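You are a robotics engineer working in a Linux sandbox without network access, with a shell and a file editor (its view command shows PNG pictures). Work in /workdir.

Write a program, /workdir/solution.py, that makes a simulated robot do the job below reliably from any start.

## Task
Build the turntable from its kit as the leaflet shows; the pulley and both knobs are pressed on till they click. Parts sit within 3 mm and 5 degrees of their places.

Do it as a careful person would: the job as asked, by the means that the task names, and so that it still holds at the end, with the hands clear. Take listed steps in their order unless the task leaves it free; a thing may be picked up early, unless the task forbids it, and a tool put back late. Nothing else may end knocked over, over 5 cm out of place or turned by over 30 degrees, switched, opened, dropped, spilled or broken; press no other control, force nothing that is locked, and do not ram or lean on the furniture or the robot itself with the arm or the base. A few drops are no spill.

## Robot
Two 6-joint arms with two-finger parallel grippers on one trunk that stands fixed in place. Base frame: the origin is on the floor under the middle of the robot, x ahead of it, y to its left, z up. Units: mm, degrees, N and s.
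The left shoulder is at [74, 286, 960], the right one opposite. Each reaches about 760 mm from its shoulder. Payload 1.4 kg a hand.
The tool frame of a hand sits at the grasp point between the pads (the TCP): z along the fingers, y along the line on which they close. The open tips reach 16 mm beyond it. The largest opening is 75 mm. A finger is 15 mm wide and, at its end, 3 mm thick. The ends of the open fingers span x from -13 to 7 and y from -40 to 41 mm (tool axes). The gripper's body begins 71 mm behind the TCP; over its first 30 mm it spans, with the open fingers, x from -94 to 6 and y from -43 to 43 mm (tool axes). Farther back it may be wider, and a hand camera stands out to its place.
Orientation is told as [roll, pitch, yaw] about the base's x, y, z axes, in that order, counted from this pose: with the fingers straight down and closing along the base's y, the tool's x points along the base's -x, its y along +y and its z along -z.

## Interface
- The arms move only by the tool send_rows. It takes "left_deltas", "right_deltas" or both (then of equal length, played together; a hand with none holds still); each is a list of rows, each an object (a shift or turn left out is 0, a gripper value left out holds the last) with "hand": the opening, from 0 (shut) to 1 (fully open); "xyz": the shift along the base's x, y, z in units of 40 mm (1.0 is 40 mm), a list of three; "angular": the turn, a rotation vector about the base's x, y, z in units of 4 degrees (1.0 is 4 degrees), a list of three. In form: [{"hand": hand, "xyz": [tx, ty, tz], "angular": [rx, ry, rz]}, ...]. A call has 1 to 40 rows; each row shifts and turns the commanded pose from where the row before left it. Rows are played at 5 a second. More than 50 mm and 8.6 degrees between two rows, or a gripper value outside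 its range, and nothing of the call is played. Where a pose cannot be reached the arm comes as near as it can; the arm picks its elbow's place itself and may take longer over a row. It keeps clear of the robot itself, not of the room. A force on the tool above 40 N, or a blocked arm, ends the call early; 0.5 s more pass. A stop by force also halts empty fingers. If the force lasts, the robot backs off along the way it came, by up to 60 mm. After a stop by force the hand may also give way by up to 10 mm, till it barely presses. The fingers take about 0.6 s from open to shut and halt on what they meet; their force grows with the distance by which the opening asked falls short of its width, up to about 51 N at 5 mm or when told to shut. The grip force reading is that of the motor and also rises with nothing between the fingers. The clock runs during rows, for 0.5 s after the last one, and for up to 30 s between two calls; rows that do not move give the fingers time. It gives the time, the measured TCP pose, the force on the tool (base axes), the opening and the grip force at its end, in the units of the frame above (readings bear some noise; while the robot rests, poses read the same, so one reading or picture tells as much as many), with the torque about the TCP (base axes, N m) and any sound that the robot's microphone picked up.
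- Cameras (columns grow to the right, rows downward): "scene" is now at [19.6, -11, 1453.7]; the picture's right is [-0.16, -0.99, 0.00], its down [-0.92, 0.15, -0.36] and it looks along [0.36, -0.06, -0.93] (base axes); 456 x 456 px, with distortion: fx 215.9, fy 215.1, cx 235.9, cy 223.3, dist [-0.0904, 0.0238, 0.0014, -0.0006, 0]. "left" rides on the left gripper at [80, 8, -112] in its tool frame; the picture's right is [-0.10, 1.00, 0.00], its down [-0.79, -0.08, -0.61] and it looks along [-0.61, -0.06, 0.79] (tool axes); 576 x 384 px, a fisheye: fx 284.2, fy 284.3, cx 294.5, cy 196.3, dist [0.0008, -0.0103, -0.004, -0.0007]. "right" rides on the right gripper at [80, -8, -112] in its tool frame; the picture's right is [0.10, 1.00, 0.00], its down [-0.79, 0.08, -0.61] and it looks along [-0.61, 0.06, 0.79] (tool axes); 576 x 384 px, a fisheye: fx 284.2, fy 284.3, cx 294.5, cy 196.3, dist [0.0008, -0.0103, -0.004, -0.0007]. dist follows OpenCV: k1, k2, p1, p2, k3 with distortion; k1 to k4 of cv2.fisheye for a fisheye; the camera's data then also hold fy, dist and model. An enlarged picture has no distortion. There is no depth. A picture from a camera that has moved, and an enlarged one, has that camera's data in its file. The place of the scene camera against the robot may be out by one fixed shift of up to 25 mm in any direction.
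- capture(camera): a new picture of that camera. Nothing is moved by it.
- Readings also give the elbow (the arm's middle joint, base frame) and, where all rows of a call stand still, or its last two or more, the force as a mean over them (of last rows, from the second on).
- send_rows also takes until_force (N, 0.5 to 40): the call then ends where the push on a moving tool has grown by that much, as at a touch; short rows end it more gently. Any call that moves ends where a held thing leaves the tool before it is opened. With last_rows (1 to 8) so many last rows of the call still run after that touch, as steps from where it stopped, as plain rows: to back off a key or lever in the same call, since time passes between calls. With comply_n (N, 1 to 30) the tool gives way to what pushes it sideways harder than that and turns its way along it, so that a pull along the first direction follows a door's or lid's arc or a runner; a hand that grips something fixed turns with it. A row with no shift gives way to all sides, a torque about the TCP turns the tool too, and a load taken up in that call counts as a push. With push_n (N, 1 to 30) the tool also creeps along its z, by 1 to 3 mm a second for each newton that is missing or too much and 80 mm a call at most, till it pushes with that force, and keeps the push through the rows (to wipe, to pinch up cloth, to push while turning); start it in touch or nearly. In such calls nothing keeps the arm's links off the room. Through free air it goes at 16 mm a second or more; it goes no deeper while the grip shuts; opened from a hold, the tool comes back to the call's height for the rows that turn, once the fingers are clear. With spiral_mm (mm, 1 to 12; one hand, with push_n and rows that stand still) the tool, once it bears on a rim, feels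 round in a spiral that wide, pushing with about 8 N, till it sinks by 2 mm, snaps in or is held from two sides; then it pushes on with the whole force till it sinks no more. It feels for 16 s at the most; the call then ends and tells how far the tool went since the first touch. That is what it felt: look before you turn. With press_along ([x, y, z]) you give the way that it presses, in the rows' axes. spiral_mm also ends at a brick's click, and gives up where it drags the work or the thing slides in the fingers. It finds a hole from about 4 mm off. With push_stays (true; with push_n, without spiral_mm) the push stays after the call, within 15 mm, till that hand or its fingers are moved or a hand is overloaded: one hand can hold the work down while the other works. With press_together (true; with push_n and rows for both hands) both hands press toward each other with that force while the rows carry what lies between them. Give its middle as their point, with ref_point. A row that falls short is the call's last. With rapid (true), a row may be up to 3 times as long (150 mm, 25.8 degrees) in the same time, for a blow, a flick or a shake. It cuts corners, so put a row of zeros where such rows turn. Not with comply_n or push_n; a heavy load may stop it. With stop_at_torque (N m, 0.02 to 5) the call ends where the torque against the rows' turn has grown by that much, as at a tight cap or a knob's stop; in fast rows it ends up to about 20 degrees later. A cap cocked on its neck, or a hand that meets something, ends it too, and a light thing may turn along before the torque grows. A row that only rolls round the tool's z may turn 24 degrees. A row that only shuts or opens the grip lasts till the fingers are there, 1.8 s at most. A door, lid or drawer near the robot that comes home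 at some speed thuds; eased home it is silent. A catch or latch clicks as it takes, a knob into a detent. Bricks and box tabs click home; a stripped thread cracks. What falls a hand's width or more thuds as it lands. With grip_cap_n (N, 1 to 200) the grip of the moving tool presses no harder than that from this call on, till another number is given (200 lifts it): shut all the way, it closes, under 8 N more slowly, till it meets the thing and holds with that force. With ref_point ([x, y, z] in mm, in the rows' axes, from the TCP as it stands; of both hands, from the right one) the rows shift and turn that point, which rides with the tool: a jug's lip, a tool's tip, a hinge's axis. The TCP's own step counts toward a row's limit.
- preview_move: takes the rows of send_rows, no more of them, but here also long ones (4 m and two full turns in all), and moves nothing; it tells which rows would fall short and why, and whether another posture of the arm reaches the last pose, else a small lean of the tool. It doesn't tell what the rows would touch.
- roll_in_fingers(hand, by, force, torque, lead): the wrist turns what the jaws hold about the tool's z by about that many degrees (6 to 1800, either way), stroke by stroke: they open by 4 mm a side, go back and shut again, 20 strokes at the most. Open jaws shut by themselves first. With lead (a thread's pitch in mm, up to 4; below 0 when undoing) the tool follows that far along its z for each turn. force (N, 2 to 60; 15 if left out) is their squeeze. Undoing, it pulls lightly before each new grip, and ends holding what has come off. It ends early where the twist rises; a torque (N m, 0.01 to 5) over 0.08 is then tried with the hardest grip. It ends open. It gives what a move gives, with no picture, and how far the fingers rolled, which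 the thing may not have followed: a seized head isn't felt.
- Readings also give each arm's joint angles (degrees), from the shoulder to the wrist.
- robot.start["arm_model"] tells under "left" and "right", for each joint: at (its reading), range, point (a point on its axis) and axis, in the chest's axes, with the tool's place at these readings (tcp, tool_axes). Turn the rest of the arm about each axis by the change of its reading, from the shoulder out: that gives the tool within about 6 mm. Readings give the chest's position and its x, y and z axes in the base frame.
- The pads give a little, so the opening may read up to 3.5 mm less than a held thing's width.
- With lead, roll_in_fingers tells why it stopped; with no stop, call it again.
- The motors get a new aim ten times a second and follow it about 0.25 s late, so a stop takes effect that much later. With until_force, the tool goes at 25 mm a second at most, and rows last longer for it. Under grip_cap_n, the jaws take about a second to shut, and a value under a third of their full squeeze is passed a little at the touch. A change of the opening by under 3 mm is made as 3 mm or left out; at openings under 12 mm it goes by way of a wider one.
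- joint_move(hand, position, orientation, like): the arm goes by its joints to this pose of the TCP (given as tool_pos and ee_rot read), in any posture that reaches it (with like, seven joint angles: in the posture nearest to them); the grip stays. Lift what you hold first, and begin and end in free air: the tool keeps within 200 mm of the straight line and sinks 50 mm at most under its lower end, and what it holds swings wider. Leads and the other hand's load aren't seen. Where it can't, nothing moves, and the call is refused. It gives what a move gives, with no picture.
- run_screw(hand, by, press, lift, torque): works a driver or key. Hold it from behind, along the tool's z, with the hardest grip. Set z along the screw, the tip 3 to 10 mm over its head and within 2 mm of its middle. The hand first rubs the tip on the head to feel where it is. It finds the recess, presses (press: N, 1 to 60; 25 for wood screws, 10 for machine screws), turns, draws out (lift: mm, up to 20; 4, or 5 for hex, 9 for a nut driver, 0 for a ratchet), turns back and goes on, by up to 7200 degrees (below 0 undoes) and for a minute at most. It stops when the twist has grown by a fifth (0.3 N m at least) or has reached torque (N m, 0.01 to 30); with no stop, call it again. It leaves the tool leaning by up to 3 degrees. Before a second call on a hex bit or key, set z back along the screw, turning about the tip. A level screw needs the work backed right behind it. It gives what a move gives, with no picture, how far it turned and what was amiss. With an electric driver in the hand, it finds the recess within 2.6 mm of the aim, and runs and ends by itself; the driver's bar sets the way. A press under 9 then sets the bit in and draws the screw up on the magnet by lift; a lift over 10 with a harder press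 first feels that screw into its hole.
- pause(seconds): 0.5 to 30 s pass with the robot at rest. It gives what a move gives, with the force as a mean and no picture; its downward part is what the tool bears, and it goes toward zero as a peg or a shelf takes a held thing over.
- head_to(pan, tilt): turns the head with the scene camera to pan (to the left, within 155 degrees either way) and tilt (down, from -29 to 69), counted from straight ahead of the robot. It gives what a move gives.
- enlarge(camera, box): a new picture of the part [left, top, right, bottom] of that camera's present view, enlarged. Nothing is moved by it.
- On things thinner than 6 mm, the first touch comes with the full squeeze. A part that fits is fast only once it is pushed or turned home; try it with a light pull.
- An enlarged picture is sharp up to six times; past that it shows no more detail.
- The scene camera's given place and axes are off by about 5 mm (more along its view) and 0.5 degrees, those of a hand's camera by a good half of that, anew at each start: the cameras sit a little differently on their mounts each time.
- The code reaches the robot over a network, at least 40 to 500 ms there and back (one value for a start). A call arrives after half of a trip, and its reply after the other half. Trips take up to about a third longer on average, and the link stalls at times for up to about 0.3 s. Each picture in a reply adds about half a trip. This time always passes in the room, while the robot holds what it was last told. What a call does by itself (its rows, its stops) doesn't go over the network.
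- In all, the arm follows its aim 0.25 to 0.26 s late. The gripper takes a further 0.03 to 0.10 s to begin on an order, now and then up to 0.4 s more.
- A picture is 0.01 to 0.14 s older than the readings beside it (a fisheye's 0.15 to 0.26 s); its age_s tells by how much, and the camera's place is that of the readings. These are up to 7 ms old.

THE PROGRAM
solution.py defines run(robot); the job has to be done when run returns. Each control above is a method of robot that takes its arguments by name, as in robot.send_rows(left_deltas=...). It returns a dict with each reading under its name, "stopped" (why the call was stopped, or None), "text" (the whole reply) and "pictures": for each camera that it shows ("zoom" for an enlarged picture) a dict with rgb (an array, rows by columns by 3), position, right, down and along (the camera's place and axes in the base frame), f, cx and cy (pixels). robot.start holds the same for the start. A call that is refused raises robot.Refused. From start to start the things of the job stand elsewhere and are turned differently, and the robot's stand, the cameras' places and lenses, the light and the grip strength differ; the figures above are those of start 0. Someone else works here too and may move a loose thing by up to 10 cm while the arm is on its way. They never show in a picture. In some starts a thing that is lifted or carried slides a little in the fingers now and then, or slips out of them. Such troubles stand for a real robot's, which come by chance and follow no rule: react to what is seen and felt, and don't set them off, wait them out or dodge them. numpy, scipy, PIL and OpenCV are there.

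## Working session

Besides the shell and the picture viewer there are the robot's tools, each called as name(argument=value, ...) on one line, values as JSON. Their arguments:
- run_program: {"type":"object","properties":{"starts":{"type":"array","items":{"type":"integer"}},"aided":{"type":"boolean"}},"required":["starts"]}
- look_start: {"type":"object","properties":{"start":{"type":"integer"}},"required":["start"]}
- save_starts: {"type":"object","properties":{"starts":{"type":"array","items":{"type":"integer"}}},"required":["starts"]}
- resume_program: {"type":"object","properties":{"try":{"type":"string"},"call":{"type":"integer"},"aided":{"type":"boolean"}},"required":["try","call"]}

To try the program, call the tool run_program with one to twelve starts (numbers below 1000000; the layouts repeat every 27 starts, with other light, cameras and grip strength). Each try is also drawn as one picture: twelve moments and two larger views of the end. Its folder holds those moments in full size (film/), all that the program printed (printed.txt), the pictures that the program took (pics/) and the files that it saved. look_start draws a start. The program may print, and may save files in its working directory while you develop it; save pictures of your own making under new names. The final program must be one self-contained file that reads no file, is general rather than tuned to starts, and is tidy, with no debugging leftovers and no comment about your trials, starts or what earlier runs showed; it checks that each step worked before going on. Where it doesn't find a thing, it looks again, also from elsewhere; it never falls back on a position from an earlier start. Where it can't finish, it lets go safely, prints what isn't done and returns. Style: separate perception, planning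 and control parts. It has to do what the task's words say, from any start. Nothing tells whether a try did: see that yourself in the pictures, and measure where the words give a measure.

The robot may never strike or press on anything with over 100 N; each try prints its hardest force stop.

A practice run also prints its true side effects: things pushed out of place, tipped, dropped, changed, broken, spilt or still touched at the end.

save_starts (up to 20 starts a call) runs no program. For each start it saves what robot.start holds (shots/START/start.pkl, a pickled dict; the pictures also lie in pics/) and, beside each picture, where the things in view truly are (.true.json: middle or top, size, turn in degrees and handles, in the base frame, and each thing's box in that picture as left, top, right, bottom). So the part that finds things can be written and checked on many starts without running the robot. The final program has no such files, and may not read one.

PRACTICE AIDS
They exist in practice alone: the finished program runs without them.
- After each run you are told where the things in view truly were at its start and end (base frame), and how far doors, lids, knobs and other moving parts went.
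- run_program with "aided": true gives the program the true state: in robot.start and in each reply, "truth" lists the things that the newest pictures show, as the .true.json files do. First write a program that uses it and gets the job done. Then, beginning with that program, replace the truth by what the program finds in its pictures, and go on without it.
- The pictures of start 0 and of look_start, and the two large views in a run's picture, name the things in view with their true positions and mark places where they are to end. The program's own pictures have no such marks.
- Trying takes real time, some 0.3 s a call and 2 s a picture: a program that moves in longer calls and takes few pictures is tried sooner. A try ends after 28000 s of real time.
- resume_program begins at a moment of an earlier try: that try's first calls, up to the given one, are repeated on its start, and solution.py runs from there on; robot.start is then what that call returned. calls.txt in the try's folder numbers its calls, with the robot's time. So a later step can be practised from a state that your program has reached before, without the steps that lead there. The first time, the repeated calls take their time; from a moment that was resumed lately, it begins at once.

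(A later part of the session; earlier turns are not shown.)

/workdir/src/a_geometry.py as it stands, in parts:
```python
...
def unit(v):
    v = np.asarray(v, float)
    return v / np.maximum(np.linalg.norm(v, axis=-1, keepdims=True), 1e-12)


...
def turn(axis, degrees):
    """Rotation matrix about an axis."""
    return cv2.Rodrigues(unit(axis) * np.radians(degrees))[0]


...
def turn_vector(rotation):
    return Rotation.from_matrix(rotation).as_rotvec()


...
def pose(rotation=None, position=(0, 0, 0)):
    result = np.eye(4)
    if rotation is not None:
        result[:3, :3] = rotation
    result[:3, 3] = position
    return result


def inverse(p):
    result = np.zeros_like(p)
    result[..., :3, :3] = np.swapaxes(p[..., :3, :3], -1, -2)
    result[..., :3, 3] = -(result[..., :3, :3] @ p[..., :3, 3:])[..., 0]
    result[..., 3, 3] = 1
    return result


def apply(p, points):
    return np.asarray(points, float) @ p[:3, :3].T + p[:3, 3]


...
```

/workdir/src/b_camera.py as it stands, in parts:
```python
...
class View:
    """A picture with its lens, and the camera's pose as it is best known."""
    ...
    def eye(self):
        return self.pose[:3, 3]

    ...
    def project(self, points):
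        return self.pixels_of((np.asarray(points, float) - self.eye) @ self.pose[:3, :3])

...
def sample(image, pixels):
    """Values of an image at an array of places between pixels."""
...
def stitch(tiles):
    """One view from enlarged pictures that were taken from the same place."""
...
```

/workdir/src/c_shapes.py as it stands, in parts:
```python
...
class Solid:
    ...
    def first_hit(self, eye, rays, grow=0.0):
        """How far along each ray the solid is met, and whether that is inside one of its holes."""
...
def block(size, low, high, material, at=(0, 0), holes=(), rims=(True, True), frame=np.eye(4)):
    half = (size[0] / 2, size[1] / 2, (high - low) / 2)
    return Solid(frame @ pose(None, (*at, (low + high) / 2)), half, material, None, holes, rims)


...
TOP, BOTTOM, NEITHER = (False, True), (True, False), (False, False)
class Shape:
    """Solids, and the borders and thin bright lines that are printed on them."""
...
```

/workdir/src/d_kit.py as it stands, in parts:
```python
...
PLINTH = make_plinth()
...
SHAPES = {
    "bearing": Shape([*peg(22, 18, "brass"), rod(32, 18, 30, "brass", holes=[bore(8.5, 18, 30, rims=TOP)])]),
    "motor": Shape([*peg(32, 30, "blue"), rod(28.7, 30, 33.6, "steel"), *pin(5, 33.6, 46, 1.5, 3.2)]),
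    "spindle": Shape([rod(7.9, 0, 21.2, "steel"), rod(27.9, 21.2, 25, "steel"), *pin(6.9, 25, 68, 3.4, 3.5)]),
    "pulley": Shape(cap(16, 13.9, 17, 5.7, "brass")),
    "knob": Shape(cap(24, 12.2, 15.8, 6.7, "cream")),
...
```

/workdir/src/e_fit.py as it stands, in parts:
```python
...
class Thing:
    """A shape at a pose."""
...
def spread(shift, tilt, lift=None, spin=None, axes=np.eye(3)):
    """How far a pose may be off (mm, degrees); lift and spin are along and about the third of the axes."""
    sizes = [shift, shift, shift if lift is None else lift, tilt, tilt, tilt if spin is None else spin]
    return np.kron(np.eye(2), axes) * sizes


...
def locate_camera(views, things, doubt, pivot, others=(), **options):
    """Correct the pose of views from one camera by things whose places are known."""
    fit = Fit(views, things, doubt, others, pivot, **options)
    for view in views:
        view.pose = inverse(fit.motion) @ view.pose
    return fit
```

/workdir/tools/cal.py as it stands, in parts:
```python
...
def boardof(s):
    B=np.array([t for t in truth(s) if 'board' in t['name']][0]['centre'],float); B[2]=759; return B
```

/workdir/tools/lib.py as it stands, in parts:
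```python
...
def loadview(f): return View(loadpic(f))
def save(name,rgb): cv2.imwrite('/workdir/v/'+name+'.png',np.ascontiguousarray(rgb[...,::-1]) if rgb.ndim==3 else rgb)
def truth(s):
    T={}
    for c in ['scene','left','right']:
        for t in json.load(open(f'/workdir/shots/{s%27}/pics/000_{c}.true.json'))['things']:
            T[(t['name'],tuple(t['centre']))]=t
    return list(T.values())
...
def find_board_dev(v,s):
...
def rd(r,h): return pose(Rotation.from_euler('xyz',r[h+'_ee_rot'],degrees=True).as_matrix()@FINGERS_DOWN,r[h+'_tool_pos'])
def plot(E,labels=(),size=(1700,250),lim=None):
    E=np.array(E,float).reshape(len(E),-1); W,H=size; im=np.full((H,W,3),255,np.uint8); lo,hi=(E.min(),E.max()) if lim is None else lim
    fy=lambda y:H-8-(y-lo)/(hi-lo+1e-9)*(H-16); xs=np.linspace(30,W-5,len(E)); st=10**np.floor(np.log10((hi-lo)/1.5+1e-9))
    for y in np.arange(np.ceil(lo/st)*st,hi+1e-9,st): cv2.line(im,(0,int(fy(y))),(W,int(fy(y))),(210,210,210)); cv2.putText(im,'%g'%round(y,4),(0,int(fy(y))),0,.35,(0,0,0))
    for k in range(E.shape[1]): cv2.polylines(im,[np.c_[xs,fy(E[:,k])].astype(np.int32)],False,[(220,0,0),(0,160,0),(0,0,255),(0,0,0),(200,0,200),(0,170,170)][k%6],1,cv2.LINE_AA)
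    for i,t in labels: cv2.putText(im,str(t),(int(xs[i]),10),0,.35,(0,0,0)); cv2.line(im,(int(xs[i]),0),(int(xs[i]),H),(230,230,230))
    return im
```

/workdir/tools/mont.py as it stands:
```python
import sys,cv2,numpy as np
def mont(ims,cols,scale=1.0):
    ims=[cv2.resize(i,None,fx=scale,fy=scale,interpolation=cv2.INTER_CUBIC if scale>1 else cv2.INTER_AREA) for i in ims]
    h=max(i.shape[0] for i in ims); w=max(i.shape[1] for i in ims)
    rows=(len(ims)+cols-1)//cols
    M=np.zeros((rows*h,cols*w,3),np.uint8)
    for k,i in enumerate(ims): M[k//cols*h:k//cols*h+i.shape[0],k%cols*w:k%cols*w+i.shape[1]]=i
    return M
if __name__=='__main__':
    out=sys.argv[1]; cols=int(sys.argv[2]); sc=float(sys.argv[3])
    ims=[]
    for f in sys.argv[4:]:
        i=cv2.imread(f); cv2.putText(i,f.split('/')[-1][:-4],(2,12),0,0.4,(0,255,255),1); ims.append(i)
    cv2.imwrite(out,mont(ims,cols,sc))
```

View /workdir/v/m.png

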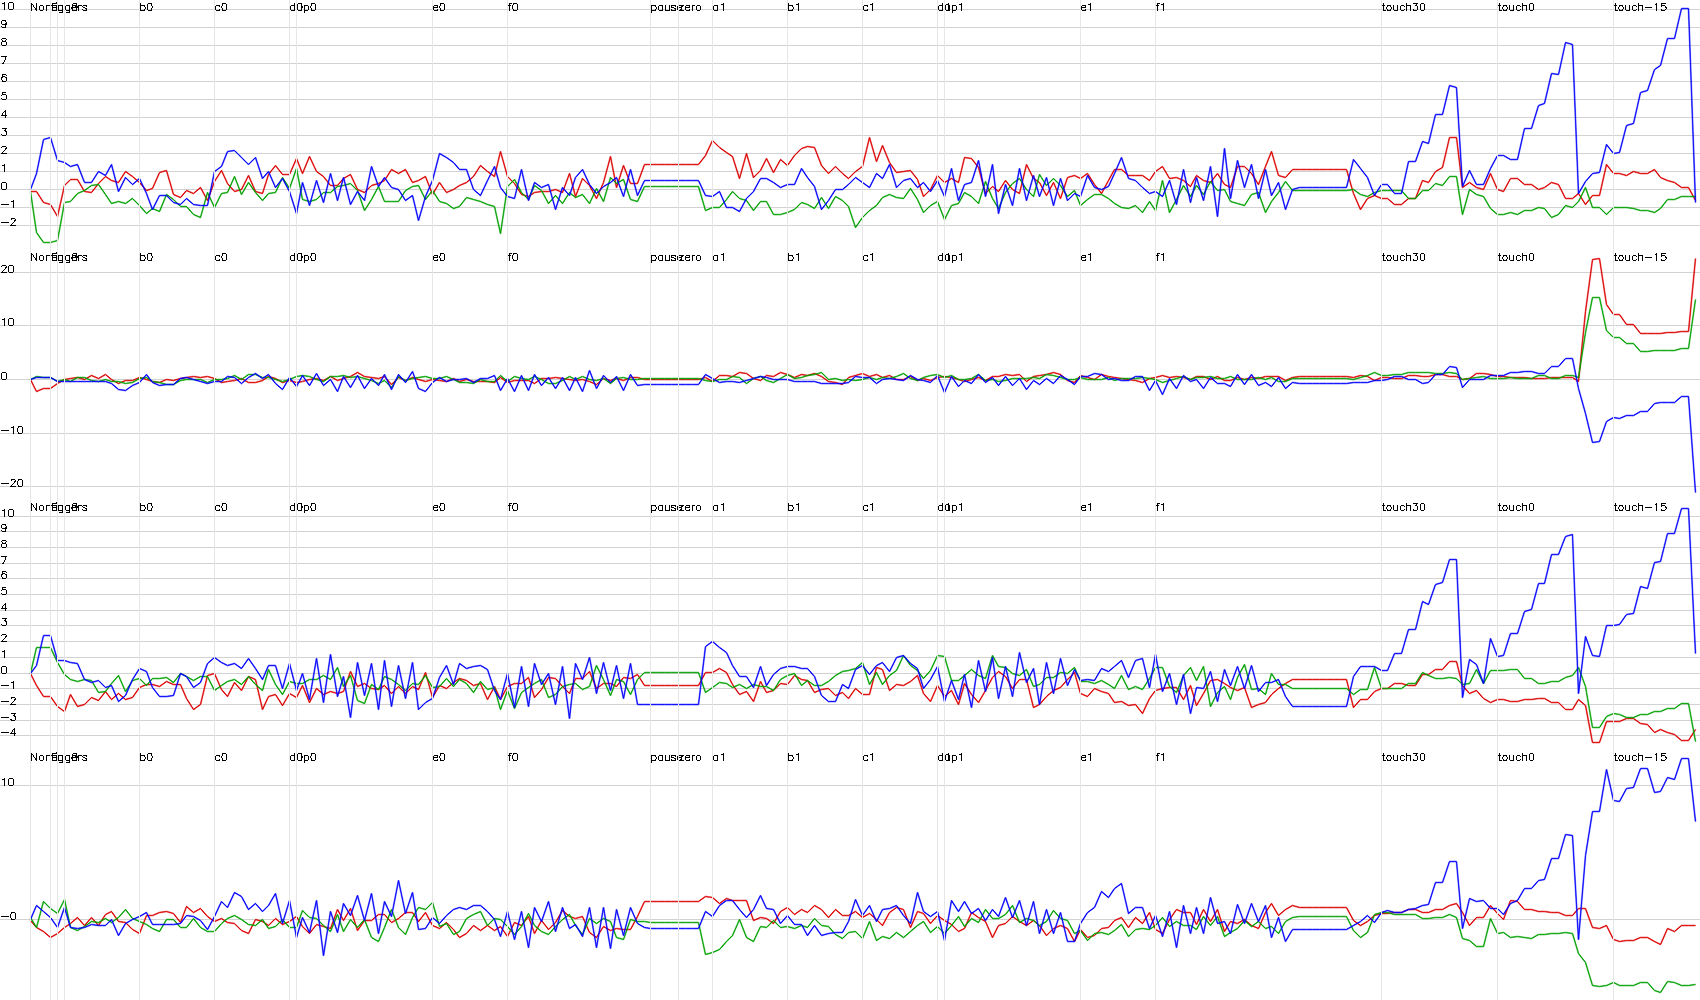

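```bash
cd /workdir && cat > /tmp/fing.py <<'E'
def segs(g,u0=-0.1,u1=3.3,u2=7.6,u3=19.5,zt=16.3,xb=-6.7,xc=-44.3,u4=8.3):
    B=[]; x=5.7
    for s in(-1,1):
        P=lambda x,u,z:(x,s*(g/2+u),z)
        B+=[(P(x,u1,13.5),P(x,u2,-11)),(P(x,u4,-13),P(x,u3,-40)),(P(x,1.5,zt),P(x,2.3,zt)),(P(x,u0,14.5),P(xb,u0,14.5)),(P(xb,u0,14.5),P(xc,u0+2.5,-22))]
    return B
def fingers(g):
    sh=Shape([block((.01,.01),-200,-199.99,'x',rims=NEITHER)],segs(g)); sh.middle=np.zeros(3); return sh
E
cat > /tmp/a.py <<'E'
import sys; sys.path.insert(0,'tools')
from cal import *
exec(open('/tmp/fing.py').read())
h='right'; ims=[]
for s in (0,13,29,52):
    C=pickle.load(open(f'runs/009_start{s}/cal.pkl','rb')); B=boardof(s)
    c=C[0]; vs=[View(c['pic']),View(c['zoom'])]; M0=inverse(rd(c['read'],h))@vs[0].told
    for v in vs: v.pose=M0
    f=locate_camera(vs,[Thing(fingers(75),np.eye(4))],spread(4,0.3),np.array([5,0,14]),step=1.5,tries=4000); M=vs[0].pose
    print(s,'mount',M[:3,3],f.score)
    E=[];tags={}
    for c in C[1:]:
        T=c['pose']@inverse(M); Rd=View(c['pic']).told@inverse(M0); tags.setdefault(c['tag'],len(E))
        E.append(np.r_[T[:3,3]+B-Rd[:3,3],np.degrees(turn_vector(T[:3,:3]@Rd[:3,:3].T))])
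        if c['tag']!='look': print(c['tag'],'tip',apply(T,[[6,0,15],[-6,0,15]])[:,2]-40,'read z %.1f'%Rd[2,3],c['read'][h+'_mean force'],round(c['score'],2),end=' | ' if len(E)%2 else '\n')
    E=np.array(E); ims.append(plot(E-E[0],[(i,t) for t,i in tags.items()],lim=(-3,3)))
save('m',np.vstack(ims))
E
python3 /tmp/a.py
```

```text
0 mount [  82.86   -6.78 -115.44] 0.7867662162289213
go tip [29.65 35.92] read z 842.9 [0.29, 0.08, 0.37] 0.5 | touch30 tip [ 4.24 10.52] read z 817.4 [0.08, -0.47, 0.82] 0.48
touch30 tip [1.67 7.95] read z 814.7 [-0.14, -0.02, 0.81] 0.47 | touch30 tip [1.64 7.92] read z 814.5 [-1.67, -0.7, 3.25] 0.48
touch30 tip [1.58 7.92] read z 813.9 [-3.44, -2.28, 11.37] 0.48 | touch30 tip [1.57 7.98] read z 813.2 [-6.07, -3.11, 18.88] 0.48
touch30 tip [1.55 8.04] read z 812.4 [-7.75, -3.97, 23.3] 0.48 | go tip [27.65 27.89] read z 843.5 [0.58, 0.67, 0.1] 0.46
touch0 tip [3.32 3.62] read z 819.2 [-0.04, 0.25, 0.11] 0.47 | touch0 tip [1.25 1.52] read z 816.8 [-0.68, -0.85, 2.74] 0.47
touch0 tip [1.21 1.49] read z 816.4 [-0.18, 0.2, 4.69] 0.47 | touch0 tip [1.22 1.49] read z 815.9 [2.02, 1.03, 12.72] 0.47
touch0 tip [1.16 1.44] read z 815.4 [0.68, 0.0, 15.65] 0.47 | touch0 tip [1.19 1.49] read z 814.9 [2.2, 0.87, 20.38] 0.47
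go tip [28.42 25.75] read z 844.4 [-0.54, -0.49, 0.28] 0.48 | touch-15 tip [4.35 1.61] read z 820.2 [0.6, 0.02, 2.51] 0.5
touch-15 tip [4.28 1.51] read z 819.8 [-0.29, 0.15, 4.22] 0.5 | touch-15 tip [4.35 1.58] read z 819.6 [3.88, 2.4, 9.29] 0.5
touch-15 tip [4.31 1.52] read z 819.0 [1.8, 0.5, 10.95] 0.5 | touch-15 tip [4.27 1.49] read z 818.5 [2.65, 1.0, 13.43] 0.5
touch-15 tip [4.28 1.53] read z 818.5 [6.05, 2.62, 17.83] 0.5 | 13 mount [  79.91   -5.61 -109.93] 0.7785837000303446
go tip [22.8  28.35] read z 844.2 [-0.38, -0.54, -0.06] 0.38 | touch30 tip [ 9.44 15.  ] read z 830.4 [0.25, -0.28, 0.63] 0.39
touch30 tip [ 8.04 13.59] read z 829.1 [-0.11, -0.23, 0.63] 0.39 | touch30 tip [ 5.53 11.07] read z 826.5 [-0.16, -0.14, 0.55] 0.4
touch30 tip [2.73 8.25] read z 823.9 [-0.45, -0.7, 0.28] 0.39 | touch30 tip [2.5  8.03] read z 823.5 [-0.46, -0.51, 1.49] 0.39
touch30 tip [2.49 8.05] read z 822.9 [-2.03, -0.8, 8.95] 0.39 | go tip [30.57 30.17] read z 844.1 [-1.43, -1.23, 0.21] 0.39
touch0 tip [8.99 8.52] read z 822.1 [0.44, 0.43, 0.01] 0.4 | touch0 tip [7.67 7.21] read z 821.0 [0.42, 0.33, 0.29] 0.41
touch0 tip [5.91 5.45] read z 819.0 [-0.1, -0.16, 0.4] 0.4 | touch0 tip [3.44 2.98] read z 816.5 [0.12, 0.01, 0.4] 0.4
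touch0 tip [3.08 2.61] read z 815.9 [-1.08, -0.56, 3.12] 0.4 | touch0 tip [3.02 2.56] read z 815.3 [1.27, 1.02, 7.51] 0.39
go tip [26.66 24.07] read z 838.7 [-2.17, -1.33, -0.64] 0.4 | touch-15 tip [15.47 12.17] read z 825.8 [1.08, 0.91, -0.45] 0.43
touch-15 tip [14.39 11.02] read z 824.8 [1.18, 0.84, 0.07] 0.43 | touch-15 tip [13.55 10.09] read z 823.3 [-1.33, -0.47, -0.18] 0.44
touch-15 tip [13.46 10.01] read z 822.9 [-0.36, -0.1, 0.31] 0.43 | touch-15 tip [11.55  8.1 ] read z 821.0 [-0.05, -0.3, 0.37] 0.44
touch-15 tip [10.52  7.06] read z 820.0 [-0.15, 0.33, 0.54] 0.44 | 29 mount [  82.66   -4.07 -117.07] 0.717123536259216
go tip [34.25 40.65] read z 844.4 [-0.69, -0.87, 0.4] 0.43 | touch30 tip [3.2  9.65] read z 813.4 [0.07, 0.1, 0.24] 0.41
touch30 tip [2.33 8.79] read z 812.1 [-0.92, -0.85, 1.38] 0.41 | touch30 tip [2.31 8.79] read z 811.6 [-1.03, -0.4, 4.15] 0.41
touch30 tip [2.27 8.84] read z 811.0 [-2.81, -1.8, 10.63] 0.41 | touch30 tip [2.24 8.84] read z 810.7 [-3.25, -2.0, 12.71] 0.42
touch30 tip [2.22 8.85] read z 810.2 [-4.19, -2.85, 15.33] 0.42 | go tip [27.82 28.2 ] read z 842.3 [1.49, 1.3, -0.21] 0.4
touch0 tip [1.95 2.4 ] read z 816.3 [-1.34, -1.06, 0.04] 0.41 | touch0 tip [1.58 2.05] read z 815.9 [2.5, 2.2, 6.3] 0.41
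touch0 tip [1.59 2.06] read z 815.3 [-0.57, -0.59, 5.69] 0.4 | touch0 tip [1.52 1.98] read z 814.8 [1.18, 0.76, 8.45] 0.41
touch0 tip [1.56 2.06] read z 814.9 [2.63, 1.94, 11.43] 0.4 | touch0 tip [1.59 2.1 ] read z 814.1 [-0.24, -0.39, 12.02] 0.4
go tip [26.47 25.52] read z 842.4 [1.43, 1.43, -0.2] 0.4 | touch-15 tip [3.65 2.82] read z 818.7 [-0.45, -0.04, 0.34] 0.42
touch-15 tip [2.45 1.64] read z 817.3 [-0.24, -0.1, 1.79] 0.42 | touch-15 tip [2.48 1.69] read z 816.9 [1.52, 1.59, 4.97] 0.42
touch-15 tip [2.39 1.61] read z 816.4 [-0.22, -0.78, 6.07] 0.42 | touch-15 tip [2.3  1.53] read z 816.2 [2.03, 1.04, 9.03] 0.42
touch-15 tip [2.35 1.58] read z 815.9 [3.08, 1.76, 12.05] 0.42 | 52 mount [  80.11   -8.2  -110.66] 0.8728337020205454
go tip [32.97 39.46] read z 844.7 [-0.82, -1.01, 0.09] 0.56 | touch30 tip [ 6.89 13.37] read z 818.6 [0.21, 0.04, 0.51] 0.55
touch30 tip [ 4.84 11.32] read z 816.6 [-0.01, 0.3, 0.38] 0.54 | touch30 tip [2.98 9.46] read z 814.8 [-0.11, -0.18, 0.53] 0.54
touch30 tip [1.62 8.11] read z 813.5 [-0.69, -0.2, 1.56] 0.55 | touch30 tip [1.59 8.1 ] read z 813.2 [-0.65, -0.2, 3.31] 0.54
touch30 tip [1.59 8.13] read z 812.5 [-2.0, -1.03, 8.06] 0.54 | go tip [27.99 28.62] read z 844.2 [-1.28, -1.06, 0.03] 0.5
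touch0 tip [4.04 4.51] read z 821.0 [0.7, 0.94, -0.21] 0.5 | touch0 tip [3.37 3.88] read z 820.2 [0.21, 0.44, 0.37] 0.5
touch0 tip [2.19 2.71] read z 819.1 [0.01, -0.03, 0.43] 0.51 | touch0 tip [1.49 2.01] read z 817.8 [-0.43, -0.77, 3.85] 0.5
touch0 tip [1.45 1.96] read z 817.3 [-0.75, -1.51, 5.15] 0.51 | touch0 tip [1.48 1.99] read z 817.0 [1.67, 0.97, 10.05] 0.5
go tip [28.83 28.22] read z 847.4 [0.93, 0.8, -0.34] 0.53 | touch-15 tip [8.09 7.51] read z 825.9 [1.08, 1.01, -0.01] 0.49
touch-15 tip [7.27 6.69] read z 824.9 [0.77, 0.38, -0.03] 0.5 | touch-15 tip [7.04 6.48] read z 824.1 [-0.9, -0.59, 0.14] 0.49
touch-15 tip [3.07 2.37] read z 820.7 [0.35, 0.03, -0.26] 0.48 | touch-15 tip [2.22 1.57] read z 819.5 [2.22, 0.93, 3.36] 0.48
touch-15 tip [2.23 1.6 ] read z 819.2 [1.86, 1.3, 4.87] 0.49 | 
```

View /workdir/v/m.png

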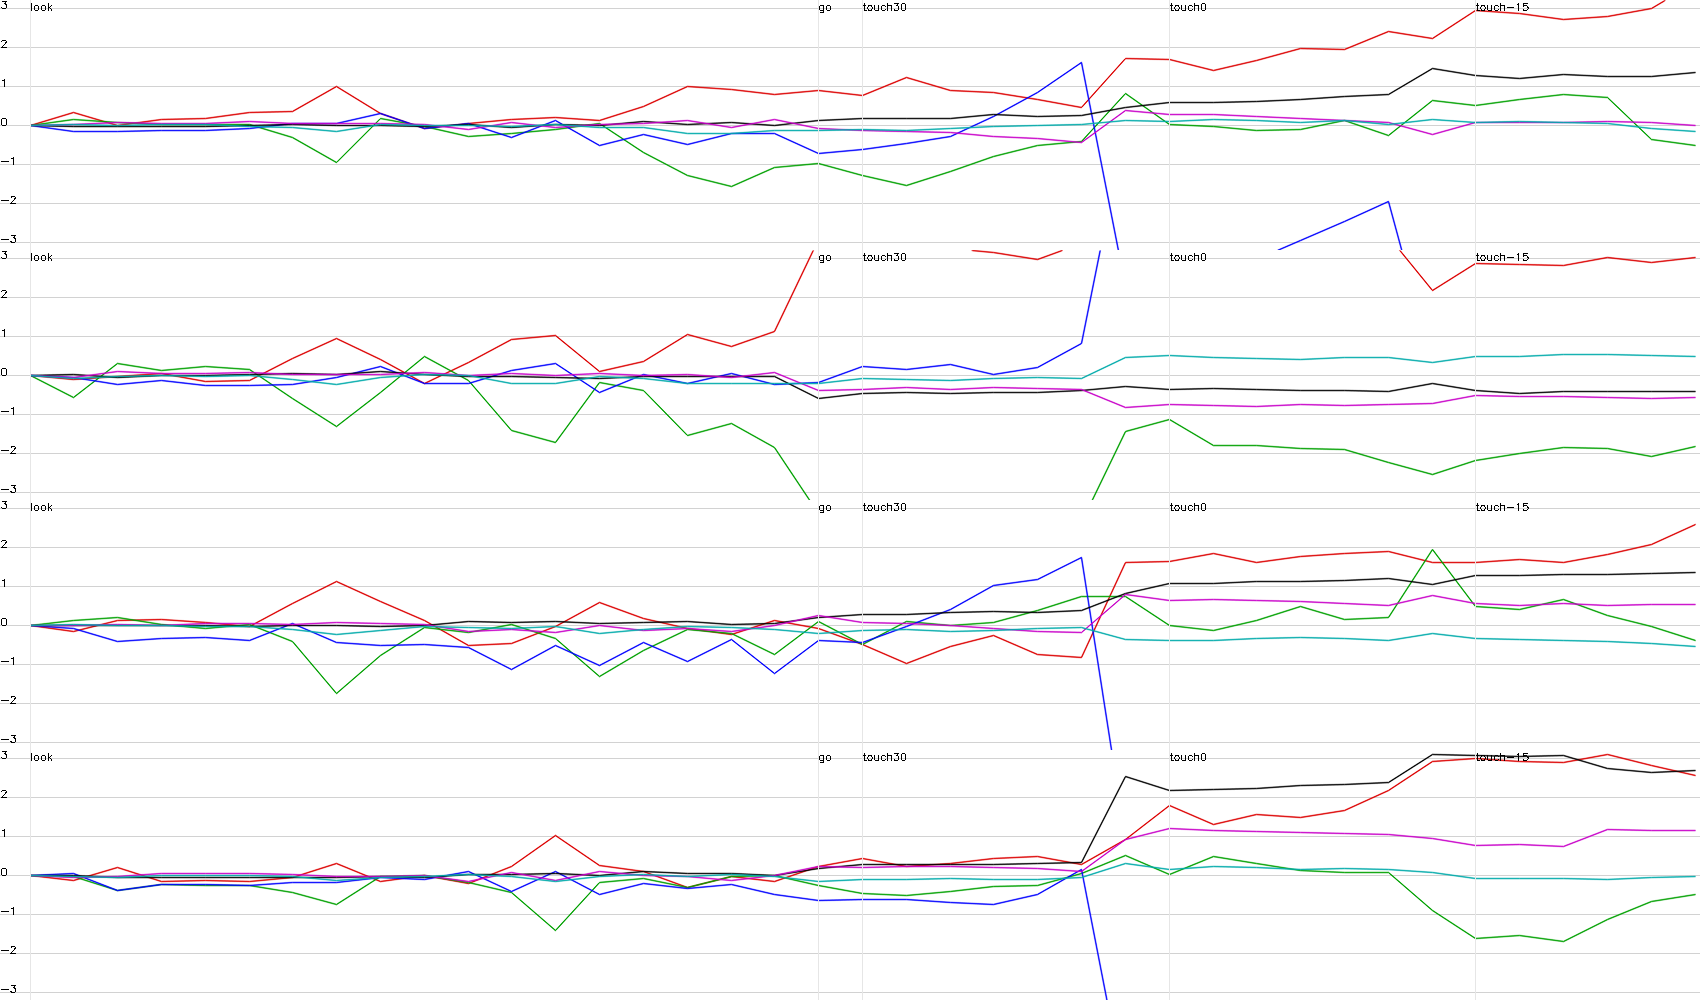

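```bash
cd /workdir
cat > /tmp/a.py <<'E'
import sys; sys.path.insert(0,'tools')
from lib import *
ims=[]
for s in (10,18,21,7):
    v=stitch([loadview(f) for f in sorted(glob.glob(f'runs/006_start{s}/pics/*zoom.png'))]); ims.append(v.rgb)
save('m',mont(ims,2,0.53))
E
python3 /tmp/a.py
```

```text
(no output)
```

View /workdir/v/m.png

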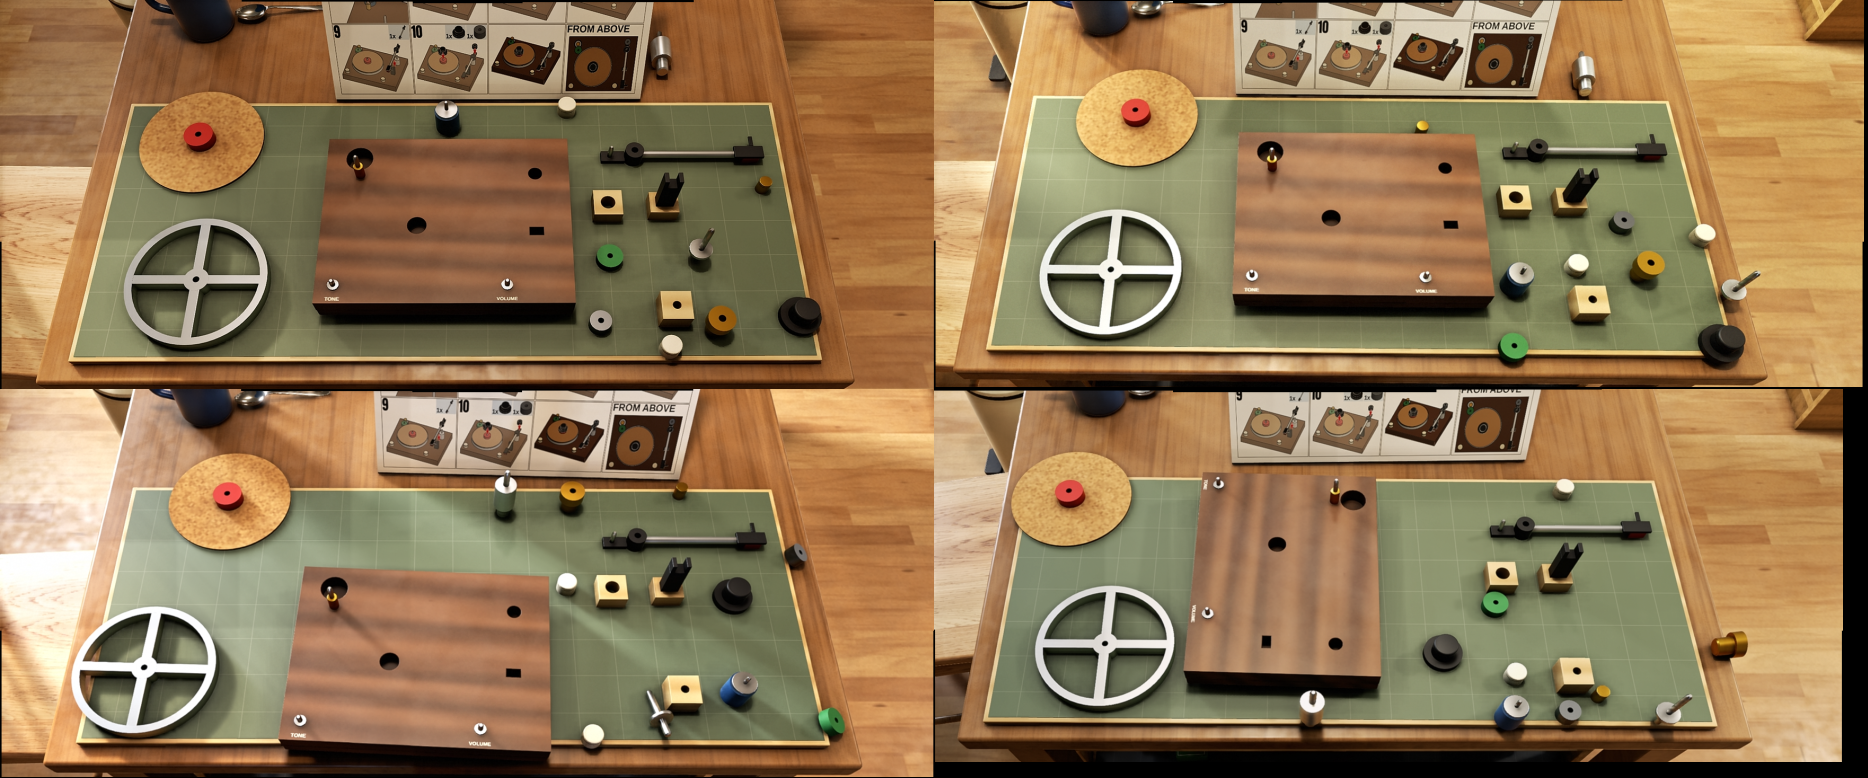

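```bash
cd /workdir && python3 - <<'E'
import re
p='src/c_shapes.py'; s=open(p).read()
s+='''
    def faces(self, eye, count):
        """About that many points of the surface that shows from the eye, and their materials."""
        rng = np.random.default_rng(0)
        sizes = np.array([np.prod(np.sort(solid.half)[1:]) for solid in self.solids])
        aims = [apply(solid.frame, rng.uniform(-1, 1, (int(n), 3)) * solid.half)
                for solid, n in zip(self.solids, np.ceil(3 * count * sizes / sizes.sum()))]
        rays = unit(rng.permutation(np.concatenate(aims)) - eye)
        reach, in_hole = (np.array(column) for column in zip(*[s.first_hit(eye, rays, -0.7) for s in self.solids]))
        first = reach.argmin(0)
        keep = np.flatnonzero(np.isfinite(reach.min(0)) & ~in_hole[first, np.arange(len(rays))])[:count]
        return eye + rays[keep] * reach.min(0)[keep, None], [self.solids[k].material for k in first[keep]]
'''
open(p,'w').write(s)
E
cat >> tools/lib.py <<'E'
def short(n): return 'tone arm' if n=='tone arm' else 'idler' if 'idler' in n else n.split()[-1]
def mosaic(d): return stitch([loadview(f) for f in sorted(glob.glob(f'/workdir/runs/{d}/pics/*zoom.png'))[:10]])
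E
cat > /tmp/a.py <<'E'
import sys; sys.path.insert(0,'tools')
from lib import *
from collections import defaultdict
D=defaultdict(list)
for s in (1,3,7,10,13,18,20,21):
    v=mosaic(f'006_start{s}'); B,pl,base,f=find_board_dev(v,s)
    g=np.stack(np.meshgrid(np.arange(-170,171,10),np.arange(-420,421,10),0),-1).reshape(-1,3); c=sample(v.tone,v.project(g)); c=c[c[:,1]>c[:,0]-0.03]; ref=np.median(c,0)
    print(s,np.exp(ref)-16)
    D['board'].append(c-ref); D['table'].append(sample(v.tone,v.project(np.c_[np.full(60,240),np.linspace(-460,-360,60),np.full(60,-9)]))-ref)
    for t in truth(s):
        n=short(t['name'])
        if n not in SHAPES and n!='plinth' or t['tilt']>3: continue
        sh=SHAPES.get(n,PLINTH); R=turn(Z,t['yaw']); th=Thing(sh,pose(R,np.array(t['centre'])-B-R@sh.middle)) if n!='plinth' else pl
        p,m=sh.faces(apply(inverse(th.pose),v.eye),100); c=sample(v.tone,v.project(apply(th.pose,p)))-ref
        for k in set(m): D[k+' '+n].append(c[np.array(m)==k])
for k in sorted(D):
    c=np.vstack(D[k]); F=np.c_[c.mean(1),c[:,0]-c[:,1],c[:,1]-c[:,2]]
    print('%-16s'%k,*np.percentile(F,[5,25,50,75,95],axis=0).T)
E
python3 /tmp/a.py
```

```text
1 [102.89 111.18  80.65]
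3 [148.88 158.89 119.54]
7 [132.68 140.62 106.17]
10 [102.07 101.5   68.79]
13 [ 83.24 100.19  79.98]
18 [135.62 140.13  96.79]
20 [ 99.48 103.2   69.08]
21 [125.44 131.24  99.58]
black rest       [-1.99 -1.84 -1.72 -1.11 -0.46] [0.01 0.06 0.09 0.13 0.32] [-0.3  -0.22 -0.17 -0.11  0.17]
black tone arm   [-1.98 -1.17 -0.81 -0.72 -0.59] [0.04 0.1  0.11 0.12 0.14] [-0.27 -0.19 -0.18 -0.17 -0.15]
black weight     [-1.98 -1.65 -1.02 -0.71 -0.47] [0.03 0.09 0.11 0.12 0.16] [-0.29 -0.21 -0.18 -0.16 -0.14]
blue motor       [-1.76 -1.61 -1.45 -1.1  -0.51] [-0.45 -0.31 -0.21 -0.12 -0.01] [-0.63 -0.51 -0.45 -0.37 -0.27]
board            [-0.87 -0.1  -0.    0.08  0.37] [-0.02 -0.01  0.    0.02  0.05] [-0.21 -0.04 -0.01  0.01  0.04]
brass bearing    [-1.46 -1.11 -0.23 -0.12  0.81] [0.11 0.25 0.33 0.39 0.71] [-0.03  0.52  0.79  0.92  0.99]
brass plinth     [-1.33 -0.96 -0.51 -0.35 -0.22] [0.25 0.28 0.31 0.61 0.86] [0.04 0.24 0.48 0.51 0.53]
brass pulley     [-1.4  -1.15 -0.46 -0.18 -0.01] [0.23 0.31 0.35 0.42 0.72] [0.34 0.53 0.79 0.94 1.02]
cork mat         [-0.04  0.15  0.22  0.29  0.4 ] [0.22 0.26 0.3  0.35 0.42] [0.15 0.2  0.23 0.25 0.3 ]
cream knob       [-0.85  0.11  0.62  0.74  0.77] [0.03 0.06 0.09 0.13 0.16] [-0.24 -0.19 -0.16 -0.08  0.11]
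green idler      [-1.77 -1.02 -0.12 -0.09 -0.06] [-0.59 -0.54 -0.51 -0.47 -0.11] [-0.02  0.27  0.3   0.32  0.37]
grey ring        [-1.5  -0.58  0.13  0.53  0.67] [-0.07  0.05  0.06  0.09  0.3 ] [-0.26 -0.24 -0.21 -0.18  0.17]
red mat          [-1.48 -0.68 -0.15 -0.11  0.01] [0.95 0.98 1.12 1.24 1.49] [-0.2  -0.17 -0.15 -0.13 -0.01]
red tone arm     [-1.8  -1.71 -1.68 -1.63 -0.8 ] [0.15 0.5  0.61 0.88 1.03] [-0.27 -0.26 -0.19 -0.17 -0.15]
steel motor      [-0.77 -0.05  0.2   0.37  0.69] [-0.08  0.06  0.08  0.09  0.14] [-0.34 -0.24 -0.2  -0.17 -0.12]
steel pillar     [-0.97 -0.64 -0.44  0.53  0.84] [-0.06 -0.04  0.06  0.12  0.37] [-0.27 -0.21 -0.    0.08  0.19]
steel platter    [-1.08 -0.36  0.54  0.66  0.73] [-0.06  0.02  0.04  0.06  0.1 ] [-0.29 -0.27 -0.24 -0.1   0.09]
steel plinth     [-1.14 -0.98  0.06  0.32  0.58] [0.07 0.08 0.1  0.53 0.58] [-0.29 -0.25 -0.21  0.2   0.36]
steel spindle    [-0.98 -0.59  0.    0.29  0.54] [0.02 0.07 0.09 0.12 0.33] [-0.25 -0.19 -0.16 -0.01  0.13]
steel tone arm   [-1.33 -0.6  -0.14  0.23  0.59] [-0.03  0.02  0.07  0.09  0.11] [-0.23 -0.19 -0.16 -0.04  0.03]
table            [-0.16 -0.06 -0.01  0.03  0.09] [0.33 0.37 0.41 0.44 0.47] [0.17 0.2  0.22 0.24 0.28]
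wood plinth      [-0.22 -0.07  0.01  0.07  0.13] [0.29 0.32 0.35 0.37 0.4 ] [-0.06 -0.02  0.    0.02  0.06]
```

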